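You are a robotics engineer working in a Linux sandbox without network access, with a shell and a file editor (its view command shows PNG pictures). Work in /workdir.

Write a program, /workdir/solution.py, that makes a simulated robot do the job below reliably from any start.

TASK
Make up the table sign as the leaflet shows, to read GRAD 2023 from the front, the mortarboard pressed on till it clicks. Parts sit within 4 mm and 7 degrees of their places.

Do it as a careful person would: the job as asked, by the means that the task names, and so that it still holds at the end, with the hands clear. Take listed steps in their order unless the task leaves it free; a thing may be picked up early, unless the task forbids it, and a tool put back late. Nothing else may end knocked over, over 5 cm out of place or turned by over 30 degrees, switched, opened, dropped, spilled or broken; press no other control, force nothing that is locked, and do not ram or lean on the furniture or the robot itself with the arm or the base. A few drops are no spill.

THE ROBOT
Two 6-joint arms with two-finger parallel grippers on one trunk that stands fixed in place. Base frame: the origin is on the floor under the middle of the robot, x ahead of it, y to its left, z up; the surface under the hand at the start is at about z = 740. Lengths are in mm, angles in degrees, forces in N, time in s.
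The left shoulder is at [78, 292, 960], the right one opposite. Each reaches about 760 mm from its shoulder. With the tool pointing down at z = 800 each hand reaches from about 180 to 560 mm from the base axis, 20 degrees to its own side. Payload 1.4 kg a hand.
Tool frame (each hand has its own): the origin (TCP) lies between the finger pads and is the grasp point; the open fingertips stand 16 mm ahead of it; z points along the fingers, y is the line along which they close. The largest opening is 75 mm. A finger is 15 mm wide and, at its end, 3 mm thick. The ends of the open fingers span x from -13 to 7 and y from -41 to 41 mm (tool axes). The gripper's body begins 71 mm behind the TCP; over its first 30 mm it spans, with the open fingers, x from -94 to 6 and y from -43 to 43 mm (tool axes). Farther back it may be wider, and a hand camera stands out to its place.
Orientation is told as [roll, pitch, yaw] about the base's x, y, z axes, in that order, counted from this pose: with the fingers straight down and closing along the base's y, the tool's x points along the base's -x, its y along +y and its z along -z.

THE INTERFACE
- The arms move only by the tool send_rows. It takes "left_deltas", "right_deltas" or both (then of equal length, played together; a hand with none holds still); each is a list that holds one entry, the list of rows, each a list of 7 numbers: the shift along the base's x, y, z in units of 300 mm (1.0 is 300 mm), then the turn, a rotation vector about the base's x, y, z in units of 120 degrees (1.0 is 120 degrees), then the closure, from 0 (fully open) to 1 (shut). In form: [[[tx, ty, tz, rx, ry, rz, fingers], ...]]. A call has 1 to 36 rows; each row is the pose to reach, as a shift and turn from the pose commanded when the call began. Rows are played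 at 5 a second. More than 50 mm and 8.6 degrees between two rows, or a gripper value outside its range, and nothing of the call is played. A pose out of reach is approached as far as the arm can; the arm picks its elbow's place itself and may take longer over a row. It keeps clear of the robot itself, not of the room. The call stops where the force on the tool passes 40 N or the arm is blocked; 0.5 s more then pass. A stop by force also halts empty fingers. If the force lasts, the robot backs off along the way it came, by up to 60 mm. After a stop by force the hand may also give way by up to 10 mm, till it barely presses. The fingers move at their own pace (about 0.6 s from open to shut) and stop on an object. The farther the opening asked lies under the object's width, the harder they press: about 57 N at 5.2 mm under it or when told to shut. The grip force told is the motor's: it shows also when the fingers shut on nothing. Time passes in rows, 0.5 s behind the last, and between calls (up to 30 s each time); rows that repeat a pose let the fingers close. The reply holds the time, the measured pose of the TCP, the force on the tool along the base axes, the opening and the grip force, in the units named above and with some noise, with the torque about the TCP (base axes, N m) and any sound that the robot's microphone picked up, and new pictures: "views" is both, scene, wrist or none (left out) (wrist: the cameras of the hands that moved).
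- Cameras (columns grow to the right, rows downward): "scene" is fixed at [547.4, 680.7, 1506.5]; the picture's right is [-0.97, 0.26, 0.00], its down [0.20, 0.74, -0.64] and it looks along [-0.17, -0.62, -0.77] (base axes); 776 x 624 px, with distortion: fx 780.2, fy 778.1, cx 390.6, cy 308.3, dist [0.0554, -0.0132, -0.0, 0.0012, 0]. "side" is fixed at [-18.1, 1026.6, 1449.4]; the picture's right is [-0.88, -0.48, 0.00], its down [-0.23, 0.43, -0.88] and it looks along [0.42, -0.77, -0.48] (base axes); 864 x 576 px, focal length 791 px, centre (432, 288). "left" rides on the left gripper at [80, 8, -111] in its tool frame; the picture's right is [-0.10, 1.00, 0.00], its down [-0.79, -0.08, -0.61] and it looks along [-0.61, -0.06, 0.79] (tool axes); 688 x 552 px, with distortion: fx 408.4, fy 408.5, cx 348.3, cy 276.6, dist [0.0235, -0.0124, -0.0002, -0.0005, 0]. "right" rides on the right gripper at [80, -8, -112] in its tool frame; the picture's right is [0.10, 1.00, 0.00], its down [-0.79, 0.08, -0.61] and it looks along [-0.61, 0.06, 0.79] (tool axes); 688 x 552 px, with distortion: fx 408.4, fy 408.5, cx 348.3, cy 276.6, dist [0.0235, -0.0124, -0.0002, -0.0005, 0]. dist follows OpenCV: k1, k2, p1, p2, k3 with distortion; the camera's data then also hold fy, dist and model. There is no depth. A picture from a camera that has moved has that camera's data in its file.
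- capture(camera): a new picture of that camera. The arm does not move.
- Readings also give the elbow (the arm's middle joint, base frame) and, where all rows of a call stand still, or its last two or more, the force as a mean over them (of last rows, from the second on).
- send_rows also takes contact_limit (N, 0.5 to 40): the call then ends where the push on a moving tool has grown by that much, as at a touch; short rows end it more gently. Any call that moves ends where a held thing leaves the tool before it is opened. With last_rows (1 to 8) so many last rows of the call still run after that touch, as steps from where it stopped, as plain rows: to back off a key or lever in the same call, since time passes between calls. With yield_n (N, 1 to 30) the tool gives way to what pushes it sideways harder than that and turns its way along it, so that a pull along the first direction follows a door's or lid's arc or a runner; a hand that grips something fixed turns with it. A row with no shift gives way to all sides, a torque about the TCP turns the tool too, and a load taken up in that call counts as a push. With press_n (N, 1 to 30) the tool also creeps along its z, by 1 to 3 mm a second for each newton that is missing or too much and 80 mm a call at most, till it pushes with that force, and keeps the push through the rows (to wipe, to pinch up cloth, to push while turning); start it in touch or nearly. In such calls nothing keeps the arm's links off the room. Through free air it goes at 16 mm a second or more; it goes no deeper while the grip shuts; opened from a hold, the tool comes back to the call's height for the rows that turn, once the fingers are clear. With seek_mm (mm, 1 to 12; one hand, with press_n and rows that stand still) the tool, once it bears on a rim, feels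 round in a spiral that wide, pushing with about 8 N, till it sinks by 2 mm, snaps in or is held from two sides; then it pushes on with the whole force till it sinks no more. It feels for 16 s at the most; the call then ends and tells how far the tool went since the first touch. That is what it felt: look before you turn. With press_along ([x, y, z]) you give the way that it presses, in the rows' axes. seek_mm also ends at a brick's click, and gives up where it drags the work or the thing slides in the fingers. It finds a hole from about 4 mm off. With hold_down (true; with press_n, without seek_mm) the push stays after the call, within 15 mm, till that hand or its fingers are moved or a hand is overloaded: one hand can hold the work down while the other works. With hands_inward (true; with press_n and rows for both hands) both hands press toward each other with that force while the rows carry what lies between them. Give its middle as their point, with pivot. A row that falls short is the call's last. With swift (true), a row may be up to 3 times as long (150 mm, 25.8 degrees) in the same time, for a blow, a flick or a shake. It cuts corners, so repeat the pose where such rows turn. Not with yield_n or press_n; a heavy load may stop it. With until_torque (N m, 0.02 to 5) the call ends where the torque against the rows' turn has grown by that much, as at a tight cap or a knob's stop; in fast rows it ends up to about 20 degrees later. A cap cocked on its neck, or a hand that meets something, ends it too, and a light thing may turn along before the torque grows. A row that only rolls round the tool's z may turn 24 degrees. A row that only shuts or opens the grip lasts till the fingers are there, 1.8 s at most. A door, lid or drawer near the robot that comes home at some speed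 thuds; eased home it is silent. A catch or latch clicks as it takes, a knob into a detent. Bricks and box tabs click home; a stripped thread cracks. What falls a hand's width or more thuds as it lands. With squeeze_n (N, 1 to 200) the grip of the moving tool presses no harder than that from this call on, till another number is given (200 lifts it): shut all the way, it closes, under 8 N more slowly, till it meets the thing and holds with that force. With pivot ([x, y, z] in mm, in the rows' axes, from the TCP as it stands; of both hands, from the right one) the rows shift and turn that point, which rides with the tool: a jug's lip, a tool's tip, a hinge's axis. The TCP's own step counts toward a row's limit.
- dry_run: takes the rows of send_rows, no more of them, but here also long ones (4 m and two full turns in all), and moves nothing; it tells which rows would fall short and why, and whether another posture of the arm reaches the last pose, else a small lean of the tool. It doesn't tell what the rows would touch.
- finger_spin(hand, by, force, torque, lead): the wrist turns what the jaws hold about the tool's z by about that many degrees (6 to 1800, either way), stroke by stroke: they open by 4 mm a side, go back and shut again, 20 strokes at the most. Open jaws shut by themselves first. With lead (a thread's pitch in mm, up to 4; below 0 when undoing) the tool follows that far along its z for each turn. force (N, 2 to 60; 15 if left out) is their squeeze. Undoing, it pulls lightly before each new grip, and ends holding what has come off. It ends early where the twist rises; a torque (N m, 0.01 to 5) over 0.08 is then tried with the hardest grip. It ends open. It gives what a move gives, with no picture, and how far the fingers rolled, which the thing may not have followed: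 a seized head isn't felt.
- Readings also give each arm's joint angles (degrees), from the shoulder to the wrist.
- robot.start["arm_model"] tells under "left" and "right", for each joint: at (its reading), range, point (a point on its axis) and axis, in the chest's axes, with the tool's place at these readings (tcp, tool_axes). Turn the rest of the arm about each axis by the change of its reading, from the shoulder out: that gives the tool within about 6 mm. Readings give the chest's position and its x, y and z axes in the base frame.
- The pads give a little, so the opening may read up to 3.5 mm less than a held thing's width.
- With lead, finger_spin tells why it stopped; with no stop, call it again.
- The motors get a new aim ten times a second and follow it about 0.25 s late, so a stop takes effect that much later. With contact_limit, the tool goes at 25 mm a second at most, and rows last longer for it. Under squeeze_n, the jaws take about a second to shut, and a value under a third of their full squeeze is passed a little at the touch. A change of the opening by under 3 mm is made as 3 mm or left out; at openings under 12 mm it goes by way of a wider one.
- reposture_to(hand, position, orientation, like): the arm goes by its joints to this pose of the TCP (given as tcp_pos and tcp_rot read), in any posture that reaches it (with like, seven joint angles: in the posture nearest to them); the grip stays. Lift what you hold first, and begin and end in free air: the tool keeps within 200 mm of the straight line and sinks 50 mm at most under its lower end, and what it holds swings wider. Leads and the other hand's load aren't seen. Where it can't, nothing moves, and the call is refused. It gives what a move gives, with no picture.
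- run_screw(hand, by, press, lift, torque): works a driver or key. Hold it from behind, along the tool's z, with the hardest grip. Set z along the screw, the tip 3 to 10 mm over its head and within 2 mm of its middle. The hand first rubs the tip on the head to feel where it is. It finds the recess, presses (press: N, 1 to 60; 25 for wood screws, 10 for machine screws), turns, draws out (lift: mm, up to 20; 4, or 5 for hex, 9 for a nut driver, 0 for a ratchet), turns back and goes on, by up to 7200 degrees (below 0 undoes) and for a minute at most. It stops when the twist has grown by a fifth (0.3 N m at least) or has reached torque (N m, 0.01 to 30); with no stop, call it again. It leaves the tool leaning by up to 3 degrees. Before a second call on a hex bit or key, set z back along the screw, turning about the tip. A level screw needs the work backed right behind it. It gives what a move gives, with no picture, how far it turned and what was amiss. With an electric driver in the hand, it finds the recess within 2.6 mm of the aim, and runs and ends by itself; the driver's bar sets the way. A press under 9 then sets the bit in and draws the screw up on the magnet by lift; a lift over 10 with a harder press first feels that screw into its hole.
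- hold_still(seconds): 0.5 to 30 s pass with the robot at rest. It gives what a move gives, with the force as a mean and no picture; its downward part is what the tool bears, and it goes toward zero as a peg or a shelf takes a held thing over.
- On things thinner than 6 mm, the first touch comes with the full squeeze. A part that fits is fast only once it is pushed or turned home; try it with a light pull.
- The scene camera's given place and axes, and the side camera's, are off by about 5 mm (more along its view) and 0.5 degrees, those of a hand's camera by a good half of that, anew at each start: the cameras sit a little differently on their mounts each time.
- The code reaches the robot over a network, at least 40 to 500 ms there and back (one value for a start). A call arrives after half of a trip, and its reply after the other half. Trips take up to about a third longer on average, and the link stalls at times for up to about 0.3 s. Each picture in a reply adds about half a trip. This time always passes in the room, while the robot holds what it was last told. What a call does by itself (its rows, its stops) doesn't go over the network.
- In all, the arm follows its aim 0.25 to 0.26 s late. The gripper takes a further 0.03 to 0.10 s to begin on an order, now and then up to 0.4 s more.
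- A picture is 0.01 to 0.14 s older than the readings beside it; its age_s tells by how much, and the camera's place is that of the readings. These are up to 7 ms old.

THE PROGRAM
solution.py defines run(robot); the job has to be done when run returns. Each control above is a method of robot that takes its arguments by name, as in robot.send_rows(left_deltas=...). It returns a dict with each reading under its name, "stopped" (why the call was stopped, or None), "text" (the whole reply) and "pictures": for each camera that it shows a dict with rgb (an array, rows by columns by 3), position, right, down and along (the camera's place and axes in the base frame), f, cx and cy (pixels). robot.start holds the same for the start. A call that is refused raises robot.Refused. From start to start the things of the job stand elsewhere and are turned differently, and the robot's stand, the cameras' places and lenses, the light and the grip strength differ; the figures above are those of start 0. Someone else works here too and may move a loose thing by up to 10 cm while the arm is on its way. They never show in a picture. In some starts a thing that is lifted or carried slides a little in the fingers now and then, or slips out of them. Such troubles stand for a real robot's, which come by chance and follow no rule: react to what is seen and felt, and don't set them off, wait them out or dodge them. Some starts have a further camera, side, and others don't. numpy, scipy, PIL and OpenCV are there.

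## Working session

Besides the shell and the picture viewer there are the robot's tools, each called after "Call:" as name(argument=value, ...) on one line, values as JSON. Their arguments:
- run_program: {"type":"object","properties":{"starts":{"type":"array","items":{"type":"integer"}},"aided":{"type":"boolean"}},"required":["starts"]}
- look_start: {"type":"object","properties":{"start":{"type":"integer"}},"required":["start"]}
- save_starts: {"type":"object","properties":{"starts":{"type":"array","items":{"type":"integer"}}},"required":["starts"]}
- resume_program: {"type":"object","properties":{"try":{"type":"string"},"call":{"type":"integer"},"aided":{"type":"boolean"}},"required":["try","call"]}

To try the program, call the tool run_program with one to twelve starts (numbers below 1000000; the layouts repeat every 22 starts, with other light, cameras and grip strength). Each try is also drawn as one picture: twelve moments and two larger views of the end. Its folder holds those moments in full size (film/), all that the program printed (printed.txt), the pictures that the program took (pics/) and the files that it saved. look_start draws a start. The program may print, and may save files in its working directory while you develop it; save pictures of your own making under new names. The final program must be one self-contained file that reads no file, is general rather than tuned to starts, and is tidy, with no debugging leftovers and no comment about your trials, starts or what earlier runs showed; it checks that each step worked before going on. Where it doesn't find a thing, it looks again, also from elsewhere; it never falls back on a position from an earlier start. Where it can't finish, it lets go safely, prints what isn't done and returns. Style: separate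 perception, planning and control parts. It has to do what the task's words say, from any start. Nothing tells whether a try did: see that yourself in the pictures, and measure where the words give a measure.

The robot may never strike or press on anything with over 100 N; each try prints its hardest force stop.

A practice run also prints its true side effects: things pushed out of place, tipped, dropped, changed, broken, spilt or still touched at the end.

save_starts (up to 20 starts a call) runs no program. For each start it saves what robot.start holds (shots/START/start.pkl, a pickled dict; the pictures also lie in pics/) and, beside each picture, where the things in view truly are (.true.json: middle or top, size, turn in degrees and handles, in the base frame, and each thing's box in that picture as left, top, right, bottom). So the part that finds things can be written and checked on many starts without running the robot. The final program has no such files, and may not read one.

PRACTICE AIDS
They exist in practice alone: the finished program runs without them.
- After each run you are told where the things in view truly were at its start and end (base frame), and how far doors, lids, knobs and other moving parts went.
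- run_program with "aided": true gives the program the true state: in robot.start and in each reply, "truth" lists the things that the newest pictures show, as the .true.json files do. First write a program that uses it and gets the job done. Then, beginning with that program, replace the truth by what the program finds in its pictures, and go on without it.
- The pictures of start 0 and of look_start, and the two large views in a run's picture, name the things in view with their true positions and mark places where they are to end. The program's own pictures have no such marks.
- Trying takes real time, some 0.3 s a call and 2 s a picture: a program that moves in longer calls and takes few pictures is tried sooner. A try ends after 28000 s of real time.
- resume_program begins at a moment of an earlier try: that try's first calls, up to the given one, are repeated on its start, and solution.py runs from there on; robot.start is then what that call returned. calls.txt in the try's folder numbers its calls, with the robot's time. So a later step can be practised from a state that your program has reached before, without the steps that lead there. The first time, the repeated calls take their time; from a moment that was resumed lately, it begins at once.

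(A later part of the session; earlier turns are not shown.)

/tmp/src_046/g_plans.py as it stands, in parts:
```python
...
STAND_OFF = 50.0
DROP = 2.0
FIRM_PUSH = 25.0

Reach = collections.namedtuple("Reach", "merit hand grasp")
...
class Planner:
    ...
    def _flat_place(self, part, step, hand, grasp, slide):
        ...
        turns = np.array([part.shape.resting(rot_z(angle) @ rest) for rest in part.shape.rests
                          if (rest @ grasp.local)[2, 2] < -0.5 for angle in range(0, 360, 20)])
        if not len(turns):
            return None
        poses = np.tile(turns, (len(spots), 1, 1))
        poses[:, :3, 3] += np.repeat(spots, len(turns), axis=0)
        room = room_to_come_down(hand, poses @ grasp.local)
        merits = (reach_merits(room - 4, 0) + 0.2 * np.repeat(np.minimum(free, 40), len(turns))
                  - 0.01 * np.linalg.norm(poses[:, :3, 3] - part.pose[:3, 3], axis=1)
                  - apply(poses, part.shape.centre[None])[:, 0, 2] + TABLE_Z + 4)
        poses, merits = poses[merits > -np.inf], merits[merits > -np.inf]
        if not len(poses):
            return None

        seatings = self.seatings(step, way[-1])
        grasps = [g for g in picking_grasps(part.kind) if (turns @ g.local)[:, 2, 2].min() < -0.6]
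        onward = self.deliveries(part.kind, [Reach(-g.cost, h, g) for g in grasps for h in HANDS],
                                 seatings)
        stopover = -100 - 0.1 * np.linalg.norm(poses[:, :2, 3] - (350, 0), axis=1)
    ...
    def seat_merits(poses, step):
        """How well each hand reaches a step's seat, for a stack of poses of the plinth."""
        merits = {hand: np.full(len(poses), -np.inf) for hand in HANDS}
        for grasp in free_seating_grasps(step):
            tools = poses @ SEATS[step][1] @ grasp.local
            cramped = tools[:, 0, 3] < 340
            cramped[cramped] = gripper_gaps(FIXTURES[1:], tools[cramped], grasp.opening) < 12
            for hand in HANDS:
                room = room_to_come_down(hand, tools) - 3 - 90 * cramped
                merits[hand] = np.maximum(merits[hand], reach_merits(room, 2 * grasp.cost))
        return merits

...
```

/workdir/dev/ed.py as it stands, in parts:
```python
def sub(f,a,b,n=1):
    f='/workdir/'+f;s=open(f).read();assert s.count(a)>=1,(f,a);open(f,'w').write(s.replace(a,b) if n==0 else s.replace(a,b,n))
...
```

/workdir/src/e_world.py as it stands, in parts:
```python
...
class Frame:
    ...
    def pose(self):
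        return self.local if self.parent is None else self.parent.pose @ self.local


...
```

```bash
cd /workdir; sed -n 361,700p src/e_world.py
```

```text
        """Whether a seated part's place is in view and doesn't have its colour."""
        points, share = self._in_view(picture, part)
        if share < 0.6:
            return False
        bright, yellow = picture.tones_at(points[None], 1.0)[0].T
        painted = {GOLD: yellow > 0.3, WHITE: bright + yellow > -0.9, BLACK: bright < -0.2}
        return painted[part.colour].mean() < 0.25

    def _vagueness(self, picture, thing):
        """How far a thing may lie beside its place as the camera sees it."""
        covariance = self.filter.predict(thing, self.cameras[picture.camera])[1]
        return np.sqrt(covariance[0, 0] + covariance[1, 1])

    def _look_for(self, picture, thing, within):
        """How like a thing the picture is near its place, and where it shows the thing's middle."""
        back = inverse(self.cameras[picture.camera].pose)
        shape = self.whole(thing.kind)
        patch = Patch(picture, apply(back @ thing.pose, shape.centre), shape.radius + within,
                      shape.grain, back[:3, 2], self._screens(picture, self.with_parts(thing)))
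        likeness, found = patch.match(shape, back @ thing.pose)
        return likeness, found - patch.centre, patch.axes[:, :2]

    def _is_gone(self, picture, thing):
        likeness, offset, _ = self._look_for(picture, thing, 10)
        return likeness < GOOD_LIKENESS - 0.1 or np.linalg.norm(offset) > 12

    def _narrowed(self, picture, thing, T, covariance):
        """A vague pose and its covariance, once the thing's look is matched in the picture."""
        likeness, offset, axes = self._look_for(picture, thing, 45)
        if likeness < GOOD_LIKENESS:
            return T, covariance
        H = axes.T @ lever(T[:3, :3] @ thing.shape.centre)[:3]
        noise = thing.shape.grain ** 2 * np.eye(2)
        gain = covariance @ H.T @ np.linalg.inv(H @ covariance @ H.T + noise)
        return nudged(T, gain @ axes.T @ offset), covariance - gain @ H @ covariance

    def _find_tassel(self, picture, cap):
        """Turns the square cap by quarters till its cord lies where the picture shows it."""
        T = inverse(self.cameras[picture.camera].pose) @ cap.pose
        cord = lattice((-1.5, -25, BOARD_TOP + 0.5), (1.5, -9, BOARD_TOP + 0.5), 0.75)
        cords = apply(T @ rot_z([0, 90, 180, 270]), cord)
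        points = cords.reshape(-1, 3)
        shown = picture.shows(points) & ~hidden(points, self._screens(picture, [cap]), 1.0)
        yellow = picture.tones_at(cords, 0.5)[..., 1] * shown.reshape(4, -1)
        yellow = np.percentile(yellow, 80, axis=1)
        if T[:3, 2] @ T[:3, 3] < 0 and yellow.max() > np.sort(yellow)[-2] + 0.2:
            cap.local = cap.local @ rot_z(90 * yellow.argmax())

    def _stir(self, thing):
        """How a thing may have been nudged or have slid, in its parent's axes."""
        if thing.parent is self.plinth:
            return variances((0.8, 0.3, 2.5, 1.2, 2.5, 0.8))
        if thing.parent is not None:
            return variances((2.5, 0.2, 2.5, 0.5, 5, 0.5))
        return variances(NUDGED if lies_flat(thing) else ANY_WAY)

    def _refit(self, picture, thing, persist):
        """Fits a thing near its pose, farther off only if need be, and gives the fit's score."""
        camera = self.cameras[picture.camera]
        screens = self._screens(picture, [thing])
        T, covariance = self.filter.predict(thing, camera)
        if self._vagueness(picture, thing) > VAGUE:
            T, covariance = self._narrowed(picture, thing, T, covariance)
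        axes = in_axes(inverse(camera.pose) @ (thing.parent.pose if thing.parent else np.eye(4)))
        stir = self._stir(thing)
        best = None
        for widen in (0.05,) if is_edge_on(thing, T) else (0.1, 1, 4, 9) if persist else (0.1, 1):
            loose = covariance + widen * axes @ stir @ axes.T
            fit = fit_shape(picture, thing.shape, T, loose, screens, self.random)
            if fit is None:
                break
            if is_edge_on(thing, T) or is_edge_on(thing, fit.pose):
                if self.filter.surprise(thing, camera, fit) > SURPRISING:
                    continue
                if thing.parent is not None:
                    fit = fit._replace(score=fit.weakest)
            if best is None or fit.score > best.score + 0.07:
                best = fit
            if best.score > 0.72:
                break
        if best is None or best.score < GOOD_FIT:
            return 0.0
        before = self.filter.save()
        for _ in range(3):
            if self.filter.surprise(thing, camera, best) < SURPRISING:
                break
            self.filter.loosen(thing, "local", stir)
            stir = 4 * stir
        self.filter.absorb(thing, camera, best)
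        if thing.is_askew:
            self.filter.restore(before)
            return 0.0
        return best.score

    def _refit_either_way(self, picture, thing, persist):
        """A character's mirror image fits it nearly as well, so in doubt both are tried."""
        before = self.filter.save()
        score = self._refit(picture, thing, persist)
        if not thing.may_be_mirrored or self._sees_edge_on(picture, thing):
            return score
        after = self.filter.save()
        self.filter.restore(before)
        thing.mirror()
        mirrored = self._refit(picture, thing, persist)
        if mirrored > max(score + 0.05, CLEAR_FIT):
            return mirrored
        thing.mirror()
        self.filter.restore(after)
        return score

    def _refit_swung(self, picture, part):
        """A part that has slid to the fingertips may have swung round the line between them."""
        before = best = self.filter.save()
        most = 0.0
        for angle in range(-100, 101, 20):
            part.local = shift(z=12) @ rot_y(angle) @ shift(z=-12) @ part.local
            score = 0.0 if self._sees_edge_on(picture, part) else self._refit(picture, part, False)
            if score > max(most, 0.69):
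                most, best = score, self.filter.save()
            self.filter.restore(before)
        self.filter.restore(best)
        return most

    def _sees_edge_on(self, picture, thing):
        return is_edge_on(thing, inverse(self.cameras[picture.camera].pose) @ thing.pose)

    # ----- Searching for things

    def search(self, picture):
        """Looks in the seats and all over the table for the things whose place isn't known."""
        for step, (kind, seat) in enumerate(SEATS):
            part = next((part for part in self.parts if part.kind == kind and part.handled
                         and part.local is None), None)
            if part is not None and self.plinth.known and self.occupant(step) is None:
                self.put(part, self.plinth, seat, IN_SEAT)
                if (self.share_in_view(picture, part) < 0.4
                        or self._refit_either_way(picture, part, False) < 0.65):
                    self.lose(part)
        for colour in (NAVY, GOLD, WHITE, BLACK):
            # While the plinth is lost, the parts that sit in it would be taken for loose ones.
            if colour != NAVY and any(part.parent and not part.known for part in self.parts):
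                break
            group = [thing for thing in self.things if thing.colour == colour]
            for spot in self._spots(picture, colour) if any(t.local is None for t in group) else ():
                wanted = [thing for thing in group if thing.local is None]
                if not wanted or any(shape.distance(apply(inverse(T), spot[None]))[0] < 5
                                     for shape, T in self.bodies()):
                    continue
                kind, fit, flat = self.identify(picture, spot, group, wanted)
                thing = next((thing for thing in wanted if thing.kind == kind), None)
                if thing is not None:
                    self._enter(picture, thing, fit, flat)

    def _may_be_mistaken(self, picture, part):
        """Whether a loose part may be one that is missing, and the picture can tell."""
        return (picture.camera in HANDS and part.is_loose and not part.is_on_edge
                and any(not one.known for one in self.parts if one.colour == part.colour)
                and self.share_in_view(picture, part) > 0.9)

    def confirm(self, picture, thing):
        """Whether a close picture bears out what a thing is and how it lies; puts it right."""
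        group = [one for one in self.things if one.colour == thing.colour]
        kind, fit, flat = self.identify(picture, thing.middle, group, [thing],
                                        self.with_parts(thing))
        if kind == thing.kind:
            found = self.cameras[picture.camera].pose @ fit.pose
            likes = rot_z([0, 180]) if thing.may_be_mirrored else thing.shape.symmetries
            if any(is_near(T, thing.pose, 6, 10) for T in found @ likes):
                return True
        self.lose(thing)
        loose = [one for one in group if one.kind == kind and one.parent is None]
        if loose:
            self._enter(picture, min(loose, key=lambda one: one.known), fit, flat)
        return False

    def _enter(self, picture, thing, fit, flat):
        """Gives a thing the pose of a fit, face up where it looks the same either way."""
        camera = self.cameras[picture.camera]
        fit = fit._replace(pose=min(fit.pose @ thing.shape.symmetries,
                                    key=lambda T: (camera.pose @ T)[2, 1]))
        T = camera.pose @ fit.pose
        if flat:
            self.put(thing, None, laid_flat(thing.shape, T), ON_TABLE)
        else:
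            self.put(thing, None, T, (20, 20, 8, 15, 15, 20))
        self.filter.absorb(thing, camera, fit)
        thing.note(picture.camera)
        if thing.kind == "cap":
            self._find_tassel(picture, thing)
        elif thing.handled and thing.shape.is_plate and len(thing.shape.symmetries) == 1:
            thing.may_be_mirrored = True
            self._refit_either_way(picture, thing, False)

    def _spots(self, picture, colour):
        """Places on the table where the picture shows unexplained patches of a colour."""
        eye = self.cameras[picture.camera].pose
        step = 6
        xs, ys = (np.arange(low, high, step) for low, high in zip(*TABLE_AREA))
        table = np.stack(np.meshgrid(xs, ys, [TABLE_Z + 1], indexing="ij"), -1)[:, :, 0]
        points = apply(inverse(eye), table)
        shown = picture.shows(points)
        free = shown.copy()
        free[free] = ~hidden(points[free], self._screens(picture), 3.0)
        bright, yellow = np.moveaxis(picture.tones_at(points, 3.0), -1, 0)
        plain = free & (abs(bright) < 0.5) & (abs(yellow) < 0.2)
        bright = bright - (ndimage.gaussian_filter(bright * plain, 10)
                           / (ndimage.gaussian_filter(1.0 * plain, 10) + 0.01))
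        likely, width, least, height = {
            NAVY: ((yellow < -0.22) & (bright < -0.3), 7, 0.3, 50),
            GOLD: (yellow > 0.4, 3, 0.2, 12),
            WHITE: ((bright > 0.2) & (abs(yellow) < 0.3), 2.5, 0.1, 15),
            BLACK: ((bright < -0.5) & (abs(yellow) < 0.22), 3, 0.4, 18)}[colour]
        density = ndimage.gaussian_filter(1.0 * (likely & free), width)
        density += self.random.uniform(0, 1e-4, density.shape)
        peaks = (density == ndimage.maximum_filter(density, int(3 * width))) & (density > least)
        # A patch that runs out of the area is likely to be furniture or floor, and comes last.
        patches = ndimage.label(likely & shown)[0]
        outer = np.isin(patches, np.r_[patches[[0, -1]].ravel(), patches[:, [0, -1]].ravel()])
        rank = ndimage.maximum_filter(outer & likely & shown, int(2 * width)) - density
        spots = table[peaks][np.argsort(rank[peaks])]
        spots += (eye[:3, 3] - spots) * height / (eye[2, 3] - TABLE_Z)
        return spots[:14]

    def identify(self, picture, spot, group, wanted, without=()):
        """Which kind of the group lies at a spot, with its fit and whether it lies flat."""
        screens = self._screens(picture, without)
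        handled = {thing.kind for thing in wanted if thing.handled} - {"plinth"}
        patch, matches = self._match_round(picture, spot, group, handled, screens)
        # A large thing's middle may lie far from the spot, where it looks otherwise.
        middle = apply(matches[0].pose, self.whole(matches[0].kind).centre)
        if np.linalg.norm(middle - spot) > 40 and matches[0].likeness > GOOD_LIKENESS / 2:
            patch, matches = self._match_round(picture, middle, group, handled, screens)
        best = (0, None, None, False)
        for rank, (likeness, kind, T) in enumerate(matches[:4]):
            if likeness < max(GOOD_LIKENESS - 0.15, matches[0].likeness - 0.12):
                break
            shape = self.whole(kind)
            for flat in (True, False) if kind in handled else (True,):
                fit = self._fit_new(picture, shape, T, flat, screens)
                if fit is not None and kind == "plinth" and (rank == 0 or fit.score > GOOD_FIT):
                    fit = self._fit_lengthwise(picture, shape, fit, screens)
                if fit is None or fit.score < GOOD_FIT:
                    continue
                likeness = patch.match(shape, fit.pose)[0]
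                merit = likeness + 0.5 * fit.score - 0.05 * (not flat)
                if likeness > GOOD_LIKENESS and merit > best[0]:
                    best = (merit, kind, fit, flat)
        return best[1:]

    def _match_round(self, picture, spot, group, handled, screens):
        """The patch round a spot, and the resting poses of a group's kinds most like it."""
        eye = self.cameras[picture.camera].pose
        back, first = inverse(eye), self.whole(group[0].kind)
        patch = Patch(picture, apply(back, spot), 1.6 * first.radius, first.grain, back[:3, 2],
                      screens)
        matches = []
        for kind in dict.fromkeys(thing.kind for thing in group):
            shape = self.whole(kind)
            for rest in shape.stances if kind in handled else shape.rests[:1]:
                tried = [(*patch.match(shape, back @ turned), turned)
                         for turned in rot_z(np.arange(0, 360, 12)) @ rest]
                for likeness, middle, turned in sorted(tried, key=lambda match: -match[0])[:2]:
                    ray = eye[:3, :3] @ middle
                    height = apply(shape.resting(turned), shape.centre)[2]
                    middle = eye[:3, 3] + ray * (height - eye[2, 3]) / ray[2]
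                    matches.append(Match(likeness, kind, shape.resting(turned, *middle[:2])))
        return patch, sorted(matches, key=lambda match: -match.likeness)

    def _fit_new(self, picture, shape, T, flat, screens):
        camera = self.cameras[picture.camera]
        eye = camera.pose
        middle = apply(T, shape.centre)
        J = lever(middle - eye[:3, 3]) @ self.filter.jacobian(camera)
        # The match has fixed the middle on a ray: what the camera's error leaves open is the
        # depth along that ray and the lean.
        error = J @ self.filter.covariance @ J.T
        ray = unit(middle - eye[:3, 3])
        slide = np.diag([0.0, 0, 0, 1, 1, 0])
        slide[:3, 2] = ray / ray[2]
        reach = 1.5 * shape.grain
        covariance = slide @ error @ slide.T + variances(
            (reach, reach, 0.2, 0.2, 0.2, 5) if flat else (reach, reach, 6, 12, 12, 6))
        axes = in_axes(eye).T @ lever(T[:3, 3] - middle)
        return fit_shape(picture, shape, inverse(eye) @ T, axes @ covariance @ axes.T, screens,
                         self.random)

    def _fit_lengthwise(self, picture, shape, fit, screens):
        """The best fit among shifts of the plinth along its rows, which all look much alike."""
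        T = laid_flat(shape, self.cameras[picture.camera].pose @ fit.pose)
        fits = [self._fit_new(picture, shape, T @ shift(x), True, screens)
                for x in range(-150, 151, 15)]
        return max(filter(None, [fit] + fits), key=lambda fit: fit.samples * (fit.score - 0.5))

    def find_leaflet(self, pictures):
        """Places the leaflet where the pictures look most like its print, if they do clearly."""
        def likeness(places, grain):
            sheet = lattice((-204, 6), (204, 291), 1.6 * grain)
            ink = sum(dark * np.clip(box_distance(sheet, low, high) / grain - 0.5, -1, 0)
                      for low, high, dark in PRINT)
            T = rot_z(places[:, 2]) @ rot_y(30)
            T[:, :3, 3] = np.c_[places[:, :2], np.full(len(places), TABLE_Z)]
            total = np.zeros(len(places))
            for picture in pictures:
                points = apply(inverse(picture.eye) @ T, np.c_[np.zeros(len(sheet)), sheet])
                shown = picture.shows(points)
                count = shown.sum(1, keepdims=True) + 1e-6
                a, b = (shown * (tone - (shown * tone).sum(1, keepdims=True) / count)
                        for tone in (ink, picture.tones_at(points, grain / 2)[..., 0]))
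                alike = (a * b).sum(1) / np.sqrt((a * a).sum(1) * (b * b).sum(1) + 10)
                total += np.sqrt(shown.mean(1)) * alike * abs(alike)
            return total

        places = lattice((560, -320, -24), (800, 320, 24), 16)
        for grain in (16, 10, 7):
            merit = likeness(places, grain)
            best = places[np.argsort(-merit)[:8]]
            around = lattice((-1, -1, -1), (1, 1, 1), 0.5) * (0.6, 0.6, 0.45) * grain
            places = (best[:, None] + around).reshape(-1, 3)
        if merit.max() > 0.5:
            self.leaflet.local = shift(*best[0, :2], TABLE_Z) @ rot_z(best[0, 2])


def is_edge_on(thing, T):
    """Seen edge on, a character fits wrong poses as well as its own, so it may not jump."""
    return thing.shape.is_plate and abs(unit(apply(T, thing.shape.centre)) @ T[:3, 1]) < 0.3


def laid_flat(shape, T):
    """The resting pose on the table that is nearest to a pose."""
    rest = max(shape.rests, key=lambda rest: rest[2, :3] @ T[2, :3])
    spin = T[:3, :3] @ rest[:3, :3].T
    angle = heading((spin[0, 0] + spin[1, 1], spin[1, 0] - spin[0, 1]))
    return shape.resting(rot_z(angle) @ rest, *apply(T, shape.centre)[:2])


def lies_flat(thing):
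    return is_near(thing.pose, laid_flat(thing.shape, thing.pose), 2, 2)
```

```bash
cd /workdir; cat src/f_space.py src/h_control.py
```

```text
# ======================================================================================
# Planning: room to move
# ======================================================================================

FAR = 60.0
# From careful to bold: the clearance on the way, how fast it has to grow away from a cramped end,
# and how many random waypoints are tried.
ROUTE_TERMS = ((22, 0.25, 0), (22, 0.25, 25), (22, 0.25, 60), (22, 0.08, 25), (10, 0.03, 60))
ARM_BERTH = 18.0
PARKED = np.array([-20.0, -5.0, 100.0, 78.0, 90.0, -20.0])

Load = collections.namedtuple("Load", "shape local")


def block(low, high):
    return Shape(low, high, lambda points: box_distance(points, low, high)), np.eye(4)


# The table, the robot's stand and trunk, and the wall.
FIXTURES = [block((-900, -1500, 0), (1500, 1500, TABLE_Z)),
            block((-900, -560, 0), (170, 560, 880)),
            block((-900, -520, 0), (140, 520, 1020)),
            block((950, -1500, 0), (1500, 1500, 2500))]


def swollen(bodies, by):
    def swell(shape):
        return Shape(shape.low - by, shape.high + by, lambda points: shape.distance(points) - by)

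    return [(swell(shape), T) for shape, T in bodies]


def filled(bodies):
    """The bodies, with the holes of the characters closed."""
    return [(block(shape.low, shape.high)[0] if shape.is_plate else shape, T)
            for shape, T in bodies]


def gaps_to(bodies, points, radii=0.0):
    """For each stack of balls, how far it is from the nearest of the bodies, up to FAR."""
    reach = FAR + np.max(radii)
    radii = np.broadcast_to(radii, points.shape[:-1])
    gaps = np.full(len(points), FAR)
    lows, highs = points.min(1), points.max(1)
    for shape, T in bodies:
        corners = apply(T, shell(shape.low, shape.high, 1e9))
        near = ((lows < corners.max(0) + reach) & (highs > corners.min(0) - reach)).all(1)
        local = apply(inverse(T), points[near])
        gap = box_distance(local, shape.low, shape.high) - radii[near]
        close = gap < FAR / 2
        gap[close] = shape.distance(local[close]) - radii[near][close]
        gaps[near] = np.minimum(gaps[near], gap.min(1))
    return gaps


def gripper_gaps(bodies, tools, opening):
    """The clearance of a gripper at a stack of poses; its rear is given a wider berth."""
    balls = gripper_balls(round(opening))
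    berth = 0.03 * np.linalg.norm(balls[:, [0, 2]] - (0, 16), axis=1)
    return gaps_to(bodies, apply(tools, balls[:, :3]), balls[:, 3] + berth)


def link_gaps(bodies, frames):
    """The clearance of forearm and wrist, for a stack of an arm's link frames."""
    elbow, end, wrist = frames[1:4, :, :3, 3]
    motor = wrist + 58 * frames[2, :, :3, 0]
    balls = np.stack([0.5 * elbow + 0.5 * end, 0.25 * elbow + 0.75 * end, end, wrist, motor], 1)
    return gaps_to(bodies, balls, 55.0)


class Space:
    """The room that an arm has among some bodies, with its opening and what it holds."""

    def __init__(self, arm, bodies, opening, load=None):
        self.arm, self.bodies, self.opening, self.load = arm, bodies + FIXTURES, opening, load

    def gaps(self, qs):
        """The clearance at each row of joint readings."""
        frames = self.arm.frames(qs)
        gaps = np.minimum(gripper_gaps(self.bodies, frames[-1], self.opening),
                          link_gaps(self.bodies, frames))
        if self.load is not None:
            hull = apply(frames[-1] @ self.load.local, self.load.shape.hull)
            gaps = np.minimum(gaps, gaps_to(self.bodies, hull))
        return gaps

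    def raised(self, q):
        """Readings that hold the tool higher than q does, and nearer the shoulder."""
        T = self.arm.frames(q)[-1]
        inward = unit((60, 300 * side_of(self.arm.hand), T[2, 3]) - T[:3, 3])
        moves = [shift(*(up * Z + back * inward)) @ T
                 for up, back in ((50, 0), (110, 0), (110, 60), (180, 60), (0, 80))]
        qs = self.arm.angles(np.array(moves + [T @ shift(z=-70)]))
        return list(qs[joint_room(qs) > 2])

    def route(self, goal, random):
        """Joint readings to pass, in straight legs, from here to the goal; None if barred."""
        start = self.arm.q
        ends = np.array([start, goal])
        end_gaps = self.gaps(ends)
        end_points = self.arm.frames(ends)[-1][:, :3, 3]
        if end_gaps[1] < -12:
            return None

        def is_free(gap, growth, a, b):
            qs = np.linspace(a, b, int(abs(b - a).max() / 2.5) + 2)
            away = np.linalg.norm(self.arm.frames(qs)[-1][:, None, :3, 3] - end_points, axis=-1)
            near_ends = np.minimum(0.8 * end_gaps, end_gaps) - 1 + growth * away
            return np.all(self.gaps(qs) >= np.minimum(gap, near_ends.min(1)))

        vias = self.raised(start) + self.raised(goal) + self.raised((start + goal) / 2) + [PARKED]
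        for gap, growth, extra in ROUTE_TERMS:
            drawn = random.uniform(ends.min(0) - 25, ends.max(0) + 25, (4 * extra + 1, 6))
            drawn = drawn[(joint_room(drawn) > 5) & (self.gaps(drawn) > gap)][:extra]
            route = shortest_route([start, goal] + vias + list(drawn),
                                   functools.partial(is_free, gap, growth))
            if route is not None:
                return route
        return None


def shortest_route(nodes, is_free):
    """The shortest way from the first node to the second, testing legs only as they are needed."""
    nodes = np.array(nodes)
    lengths = np.linalg.norm((nodes[:, None] - nodes) * (1, 1, 1, 0.6, 0.6, 0.3), axis=-1) + 10
    tested = set()
    for _ in range(150):
        before = csgraph.dijkstra(lengths, indices=0, return_predecessors=True)[1]
        if before[1] < 0:
            break
        chain = [1]
        while chain[0] != 0:
            chain.insert(0, before[chain[0]])
        for leg in set(zip(chain, chain[1:])) - tested:
            if not is_free(*nodes[list(leg)]):
                lengths[leg] = lengths[leg[::-1]] = 0
                break
            tested.add(leg)
        else:
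            return nodes[chain[1:]]
    return None


# ======================================================================================
# Planning: ways to take hold
# ======================================================================================

TIP_HEIGHT = 3.0
# How high over the table the fingertips come down to hook a part, and how far they then sink.
HOOK_HEIGHT, HOOK_SINK = 12.0, 7.0

# The tool's pose in the thing's frame, the width that it grips, the opening with which it comes
# and goes, and a cost.
Grasp = collections.namedtuple("Grasp", "local width opening cost")


def jaws(point, closing, outward, width, gapes, cost=0.0, pad=9.0):
    """The grasps, either way round, that pinch a point from the outward side."""
    return [Grasp(pose(np.c_[np.cross(outward, y), y, -outward], point + pad * outward), width,
                  min(width + gape, FULL_OPENING), cost + 3.0 * i)
            for y in (closing, -closing) for i, gape in enumerate(gapes)]


def leaning(axis, toward, angle):
    return axis * np.cos(angle * RAD) + toward * np.sin(angle * RAD)


@functools.lru_cache(None)
def seating_grasps(kind):
    """The grasps with which a part can be set in its seat."""
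    if kind == "cap":
        middle = Z * (BOARD_LOW + BOARD_TOP) / 2
        return [grasp for lean in range(-50, 51, 10) for grasp in
                jaws(middle, X, leaning(Z, Y, lean), 2 * BOARD, (21, 10), abs(lean) / 8, pad=5.0)]
    top = Z * (shape_of(kind).high[2] - 9)
    return [grasp for lean in range(-40, 41, 10) for grasp in
            jaws(top, Y, leaning(Z, X, lean), 2 * HALF_THICKNESS, (14,), abs(lean) / 5, pad=0.0)]


@functools.lru_cache(None)
def picking_grasps(kind):
    """The grasps with which a part can be taken from the table, however it rests."""
    grasps = list(seating_grasps(kind))
    if kind == "cap":
        for angle, lean in itertools.product((-50, 50), range(-40, 41, 20)):
            closing = leaning(X, Y, angle)
            outward = leaning(-Z, np.cross(Z, closing), lean)
            grasps += jaws(Z * 2.5, closing, outward, 2 * CROWN, (20,), 5.0)
        for side, closing, least in ((-X, Y, 0), (X, Y, 0), (-Y, X, 60), (Y, X, 60)):
            point = Z * (BOARD_LOW + BOARD_TOP) / 2 + 14 * side
            for lean in range(least, 121, 10):
                grasps += jaws(point, closing, leaning(Z, side, lean), 2 * BOARD, (21,),
                               8 + lean / 15, pad=5.0)
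        return grasps
    half, _, height = shape_of(kind).high
    for face, lean in itertools.product((-Y, Y), (*range(-50, 41, 10), 45, 50)):
        depth = TIP_HEIGHT - HALF_THICKNESS + 7 * (np.cos(lean * RAD) + abs(np.sin(lean * RAD)))
        for z, cost in ((FOOT / 2 + 1, 0.0), (height - 0.75 * half, 6.0)):
            grasps += jaws(z * Z + depth * face, X, leaning(face, -Z, lean), 2 * half, (22, 10),
                           cost + abs(lean - 20) / 15)
    for angle in range(50, 311, 20):
        foot = np.array([(half - 10) * np.sin(angle * RAD), 0, FOOT / 2 + 1])
        grasps += jaws(foot, Y, leaning(Z, X, angle), 2 * HALF_THICKNESS, (20,), 3.0, pad=5.0)
    return grasps


@functools.lru_cache(None)
def sliding_grasps():
    """The grasps by which the plinth is slid: across its upper tier, or between two slots."""
    grasps = []
    for lean in range(-45, 46, 15):
        for x in range(-120, 121, 40):
            grasps += jaws(np.array([x, 30, UPPER_TIER - 14]), Y, leaning(Z, X, lean), 60.0, (15,),
                           abs(x) / 20)
        for x in (-66, 0, 66) if abs(lean) >= 30 else ():
            grasps += jaws(np.array([x, 30, UPPER_TIER + 3.5]), X, leaning(Z, Y, lean), 13.4, (24,),
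                           6 + abs(x) / 10)
    return grasps


def hooking_spots(shape, T):
    """Places for the fingertips in the holes of a thing at T and close round it."""
    reach = shape.radius + 15
    spots = lattice((-reach, -reach, HOOK_HEIGHT), (reach, reach, HOOK_HEIGHT), 3)
    spots += (*apply(T, shape.centre)[:2], shape.lowest(T))
    gaps = np.min([shape.distance(apply(inverse(T), spots + z * Z)) for z in (0, 8)], 0)
    kept = []
    for i in np.argsort(abs(gaps - 12))[:np.sum(abs(gaps - 12) < 6)]:
        if all(np.linalg.norm(spots[i] - spot) > 11 for spot in kept):
            kept.append(spots[i])
    return kept


def hooks(T, spot):
    """The poses, as grasps on a thing at T, in which shut fingertips reach down to a spot."""
    grasps = []
    for yaw, lean in itertools.product(range(-90, 91, 15), (0, 20, 30, 40, 48, 55)):
        for tip in rot_z(yaw) @ rot_y(-lean) @ DOWN @ rot_z(np.arange(0, 360, 45)):
            tool = shift(*spot + FINGER_FRONT * abs(tip[2, 0]) * Z) @ tip @ shift(z=-FINGER[-1, 0])
            grasps.append(Grasp(inverse(T) @ tool, 0.0, 0.0, lean / 10))
    return grasps


# ======================================================================================
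# Control
# ======================================================================================

# The longest shift and turn of a row.
BRISK, STEADY, GENTLE = (36.0, 7.5), (14.0, 3.0), (4.0, 1.0)
MOST_ROWS = 36


class Trouble(Exception):
    """A step didn't work."""


def friction_lag(hand, q, way):
    """How far friction keeps each joint behind its aim as it turns one way or the other."""
    load = abs(gravity_levers(hand, q))
    return ((0.16, 0, 0, 0.26, 0.28, 0.22)
            + load * np.where(way > 0, (0, 0.28, 0.21, 0.3, 0.3, 0), (0, 0.4, 0.31, 0.3, 0.3, 0)))


def spaced(start, end, pose_at, pace):
    """The points of a straight line at which the tool's poses are no more than a row apart."""
    count = 1
    while True:
        points = np.linspace(start, end, count + 1)
        poses = [pose_at(point) for point in points]
        excess = np.max([np.divide(apart(a, b), pace) for a, b in zip(poses, poses[1:])])
        if excess <= 1:
            return list(points[1:])
        count = max(count + 1, int(count * excess))


class Rig:
    """Moves the arms and takes pictures, and keeps the world up to date with the replies."""

    def __init__(self, robot, world, planner):
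        self.robot, self.world, self.planner, self.arms = robot, world, planner, world.arms
        self._guess_aims()
        self.openings = dict.fromkeys(HANDS, FULL_OPENING)
        self.widths = {}
        self.clicked = False

    def _guess_aims(self):
        """Rows count from the last aim, which is only roughly known at first and after a stop."""
        self.aims = {hand: arm.read for hand, arm in self.arms.items()}
        self.aim_is_exact = dict.fromkeys(HANDS, False)

    def _take(self, reply):
        self.world.take(reply)
        self.clicked |= any(word in str(reply.get("heard")) for word in ("click", "snap"))
        for hand in HANDS:
            part = self.world.held(hand)
            if part is not None and abs(self.arms[hand].opening - self.widths[hand]) > 4:
                self.world.lose(part)
                raise Trouble(f"the {part.kind} slipped from the {hand} hand")

    def play(self, hand, poses):
        """Sends the aim through some poses, as they are read."""
        for first in range(0, len(poses), MOST_ROWS):
            chunk = poses[first:first + MOST_ROWS]
            steps = np.array([difference(T, self.aims[hand]) for T in chunk])
            closure = np.full(len(chunk), 1 - self.openings[hand] / FULL_OPENING)
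            rows = np.c_[steps[:, :3] / 300, steps[:, 3:] / 120, closure]
            reply = self.robot.send_rows(**{hand + "_deltas": [rows.tolist()]})
            self.aims[hand] = chunk[-1]
            stop = reply["stopped"] or next((key for key in reply if "out of reach" in key), None)
            try:
                self._take(reply)
            finally:
                if stop:
                    self._guess_aims()
            if stop:
                raise Trouble(f"the {hand} arm didn't get there: {stop}")

    def _follow(self, hand, qs):
        """Moves through joint readings, aiming ahead of each joint by its friction."""
        last = self.arms[hand].q
        lead = np.nan_to_num(joint_angles(hand, self.aims[hand]) - last)
        if not np.all(joint_room(np.array(qs)) > -10):
            raise Trouble(f"the {hand} arm can't reach")
        aims = []
        for q in qs:
            way = np.sign(q - last) * (abs(q - last) > 0.03)
            lag = friction_lag(hand, q, way)
            lead = np.where(way == 0, lead, way * np.clip(way * lead, 0.9 * lag, 2.2 * lag))
            last = np.where(way == 0, last, q)
            aims.append(tool_pose(hand, last + lead))
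        poses, before = [], self.aims[hand]
        for aim in aims:
            poses += [between(before, aim, share)
                      for share in spaced(0, 1, functools.partial(between, before, aim), (48, 8.4))]
            before = aim
        self.play(hand, poses + poses[-1:] * 2)

    def ease_off(self, hand):
        """Sets a hand's aim outright to the pose that it has, so that it presses on nothing."""
        T = self.arms[hand].read
        orientation = Rotation.from_matrix((T @ DOWN)[:3, :3]).as_euler("xyz", degrees=True)
        try:
            reply = self.robot.reposture_to(hand=hand, position=T[:3, 3].tolist(),
                                            orientation=orientation.tolist())
        except self.robot.Refused:
            return
        self.aims[hand], self.aim_is_exact[hand] = T, True
        self._take(reply)

    def travel(self, hand, q, opening=None):
        """Goes to joint readings by a free route, opening as asked on the way."""
        arm = self.arms[hand]
        if not self.aim_is_exact[hand] and arm.pose[2, 3] > TABLE_Z + 40:
            self.ease_off(hand)
        opening = self.openings[hand] if opening is None else opening
        route = self.planner.route(hand, q, max(opening, arm.opening))
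        if route is None:
            raise Trouble(f"no free route for the {hand} arm")
        self.openings[hand] = opening
        qs, pose_at = [], functools.partial(tool_pose, hand)
        for start, end in zip([arm.q, *route], route):
            leg = [start] + spaced(start, end, pose_at, BRISK)
            qs += [0.65 * start + 0.35 * leg[1], *leg[1:-1], 0.35 * leg[-2] + 0.65 * end, end]
        self._follow(hand, qs)

    def park(self, hand):
        """Takes a hand out of the way, after the other if that one bars it."""
        if abs(self.arms[hand].q - PARKED).max() > 3:
            if self.planner.route(hand, PARKED, self.arms[hand].opening) is None:
                self.travel(other(hand), PARKED)
            self.travel(hand, PARKED)

    def glide(self, hand, T, pace=STEADY):
        """Moves the tool in a straight line to a true pose."""
        arm = self.arms[hand]
        pose_at = functools.partial(between, arm.pose, T)
        shares = [0.0] + spaced(0, 1, pose_at, pace)
        shares.insert(-1, 0.3 * shares[-2] + 0.7)
        qs = arm.angles(np.array([pose_at(share) for share in shares]))
        self._follow(hand, list(qs[1:] - qs[0] + arm.q))

    def settle(self, hand, T, tolerance, point=(0.0, 0.0, 0.0), slack=1.0):
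        """Glides to a pose, and corrects till a point of the tool is within a tolerance of it.

        Its height may be off by slack times as much.
        """
        for count in range(6):
            now = self.arms[hand].pose
            miss = np.linalg.norm((apply(now, point) - apply(T, point)) / (1, 1, slack))
            if miss < tolerance * (1 + 0.1 * count) and apart(now, T)[1] < 0.6 + tolerance / 2:
                return
            if count >= 2 and apart(now, T)[0] > 14 - 1.5 * count:
                raise Trouble(f"the {hand} hand is held up")
            self.glide(hand, T)

    def drag(self, hand, T):
        """Glides to a pose against a load, aiming beyond it by as much as the tool falls short."""
        arm, aim = self.arms[hand], T
        for _ in range(3):
            self.glide(hand, aim)
            aim = nudged(aim, difference(T, arm.pose))
            if is_near(arm.pose, T, 10, 4) or not joint_room(arm.angles(aim)) > 0:
                return

    def set_opening(self, hand, opening):
        self.openings[hand] = opening
        self.play(hand, [self.aims[hand]] * 4)

    def grip(self, hand, width):
        """Shuts the fingers, and tells whether they hold something of that width."""
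        self.set_opening(hand, 0.0)
        self.widths[hand] = self.arms[hand].opening
        return -5 < self.widths[hand] - width < 2.5

    def _aim_for_force(self, hand, point):
        """The function from a force at a point of the tool to the aim that exerts it."""
        q, aim = self.arms[hand].q, joint_angles(hand, self.aims[hand])
        return lambda force: tool_pose(hand, aim + joint_leads(hand, q, point, force))

    def wiggle(self, hand, point, down=7.0, sideways=0.7):
        """Pushes down lightly at a point of the tool while urging it round in circles."""
        aim = self._aim_for_force(hand, point)
        shares = np.clip(np.minimum(np.arange(24) / 6, np.arange(21, -3, -1) / 3), 0, 1)
        self.play(hand, [aim(apply(rot_z(45 * i), share * np.array([sideways, 0, -down])))
                         for i, share in enumerate(shares)])

    def press(self, hand, point, forces):
        """Presses straight down with one force after another till something clicks; eases off."""
        aim = self._aim_for_force(hand, point)

        def ramp(start, end):
            count = int(abs(end - start) / 2.5) + 2
            return [aim(-force * Z) for force in np.linspace(start, end, count)]

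        self.clicked = False
        try:
            for before, force in zip((0, *forces), forces):
                self.play(hand, ramp(before, force) + ramp(force, force))
                if self.clicked:
                    break
            self.play(hand, ramp(force, 0) + ramp(0, 0))
        except Trouble:
            self.ease_off(hand)
            if not self.clicked:
                raise

    def picture(self, camera):
        return self.world.develop(camera, self.robot.capture(camera=camera)["pictures"][camera])

    def look(self, cameras, first=()):
        """Takes pictures, and gives the best fit of each thing that they show."""
        scores = {}
        for camera in cameras:
            for thing, score in self.world.observe(self.picture(camera), first).items():
                scores[thing] = max(score, scores.get(thing, 0))
        return scores
```

```bash
cd /workdir; python3 - <<'E'
exec(open('/workdir/dev/ed.py').read())
sub('src/g_plans.py','''                  - 0.01 * np.linalg.norm(poses[:, :3, 3] - part.pose[:3, 3], axis=1)
''','''                  - 0.01 * np.linalg.norm(poses[:, :3, 3] - part.pose[:3, 3], axis=1)
                  - 0.08 * np.repeat(np.maximum(CLEAR_OF_STAND - spots[:, 0], 0), len(turns))
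''')
sub('src/g_plans.py','''DROP = 2.0
''','''DROP = 2.0
CLEAR_OF_STAND = 340.0
''')
sub('src/g_plans.py','''cramped = tools[:, 0, 3] < 340''','''cramped = tools[:, 0, 3] < CLEAR_OF_STAND''')
E
awk 'length>100' src/*.py; python3 dev/build.py d "CALL_CAP=1400" "CPU_CAP=700"; cp -r src /tmp/src_048; cat dev/sm.py; cat dev/chk.py; cat dev/lg.sh
```

```text
import sys,re,glob
for r in sys.argv[1:]:
  for d in sorted(glob.glob(f'/workdir/runs/{r}*')):
    out=[]
    for l in open(d+'/log.txt'):
        m=re.match(r'\[(\d+) \d+\]\s+(\S+)\s*(.*)',l)
        if not m: continue
        c,k,rest=m.groups()
        if k=='SEAT': out.append(f" {rest.split()[0]}@{c}")
        elif k=='INSERT': out.append('.')
        elif k=='wiggle': out.append('w')
        elif k in('RELOCATE','LAY_DOWN'): out.append(f" {k[:3].lower()}({rest.split()[0]})")
        elif k=='SLIDE': out.append(' slide')
        elif k=='PRINT': out.append(f" <{c}:{rest.replace('Trouble: ','')}>")
        elif k=='pic' and 'LOST' in rest: out.append(f" lost{c}{re.search(r'LOST., (.*?])',rest).group(1)}")
        elif k=='!!': out.append(f' !!{c}')
    print(d.split('/')[-1],''.join(out)[:1500])
"""stdin: lines 'start: x y z yaw; ...' in the order plinth G R A D 2 0 2 3 cap -> places in the plinth's frame"""
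import sys, re, numpy as np
for line in sys.stdin:
    if ':' not in line: continue
    name, rest = line.split(':', 1)
    v = np.array([float(x) for x in re.findall(r'-?\d+\.?\d*', rest)]).reshape(10, 4)
    a = np.radians(v[0, 3]); R = np.array([[np.cos(a), -np.sin(a)], [np.sin(a), np.cos(a)]])
    loc = (v[1:, :2] - v[0, :2]) @ R
    dy = (v[1:, 3] - v[0, 3] + 180) % 360 - 180
    print(name, ' '.join('%s(%.0f,%.0f,%.0f,%+.0f)' % (n, *l, z, d) for n, l, z, d in zip('GRAD2023c', loc, v[1:, 2], dy)))
#!/bin/bash
# usage: lg.sh run from_call to_call
awk -v a=$2 -v b=$3 '{n=substr($1,2)+0} /^\[/ && n>=a && n<=b' /workdir/runs/$1/log.txt | sed -E 's/ (G|R|A|D|2|0|3|ca):0\.[0-9]+//g; s/ err \[[-0-9., ]+\] \[/ [/; s/  +/ /g; s/\[ /[/g' | grep -v 'travel . \[-20. -5' | cut -c1-${4:-170}
```

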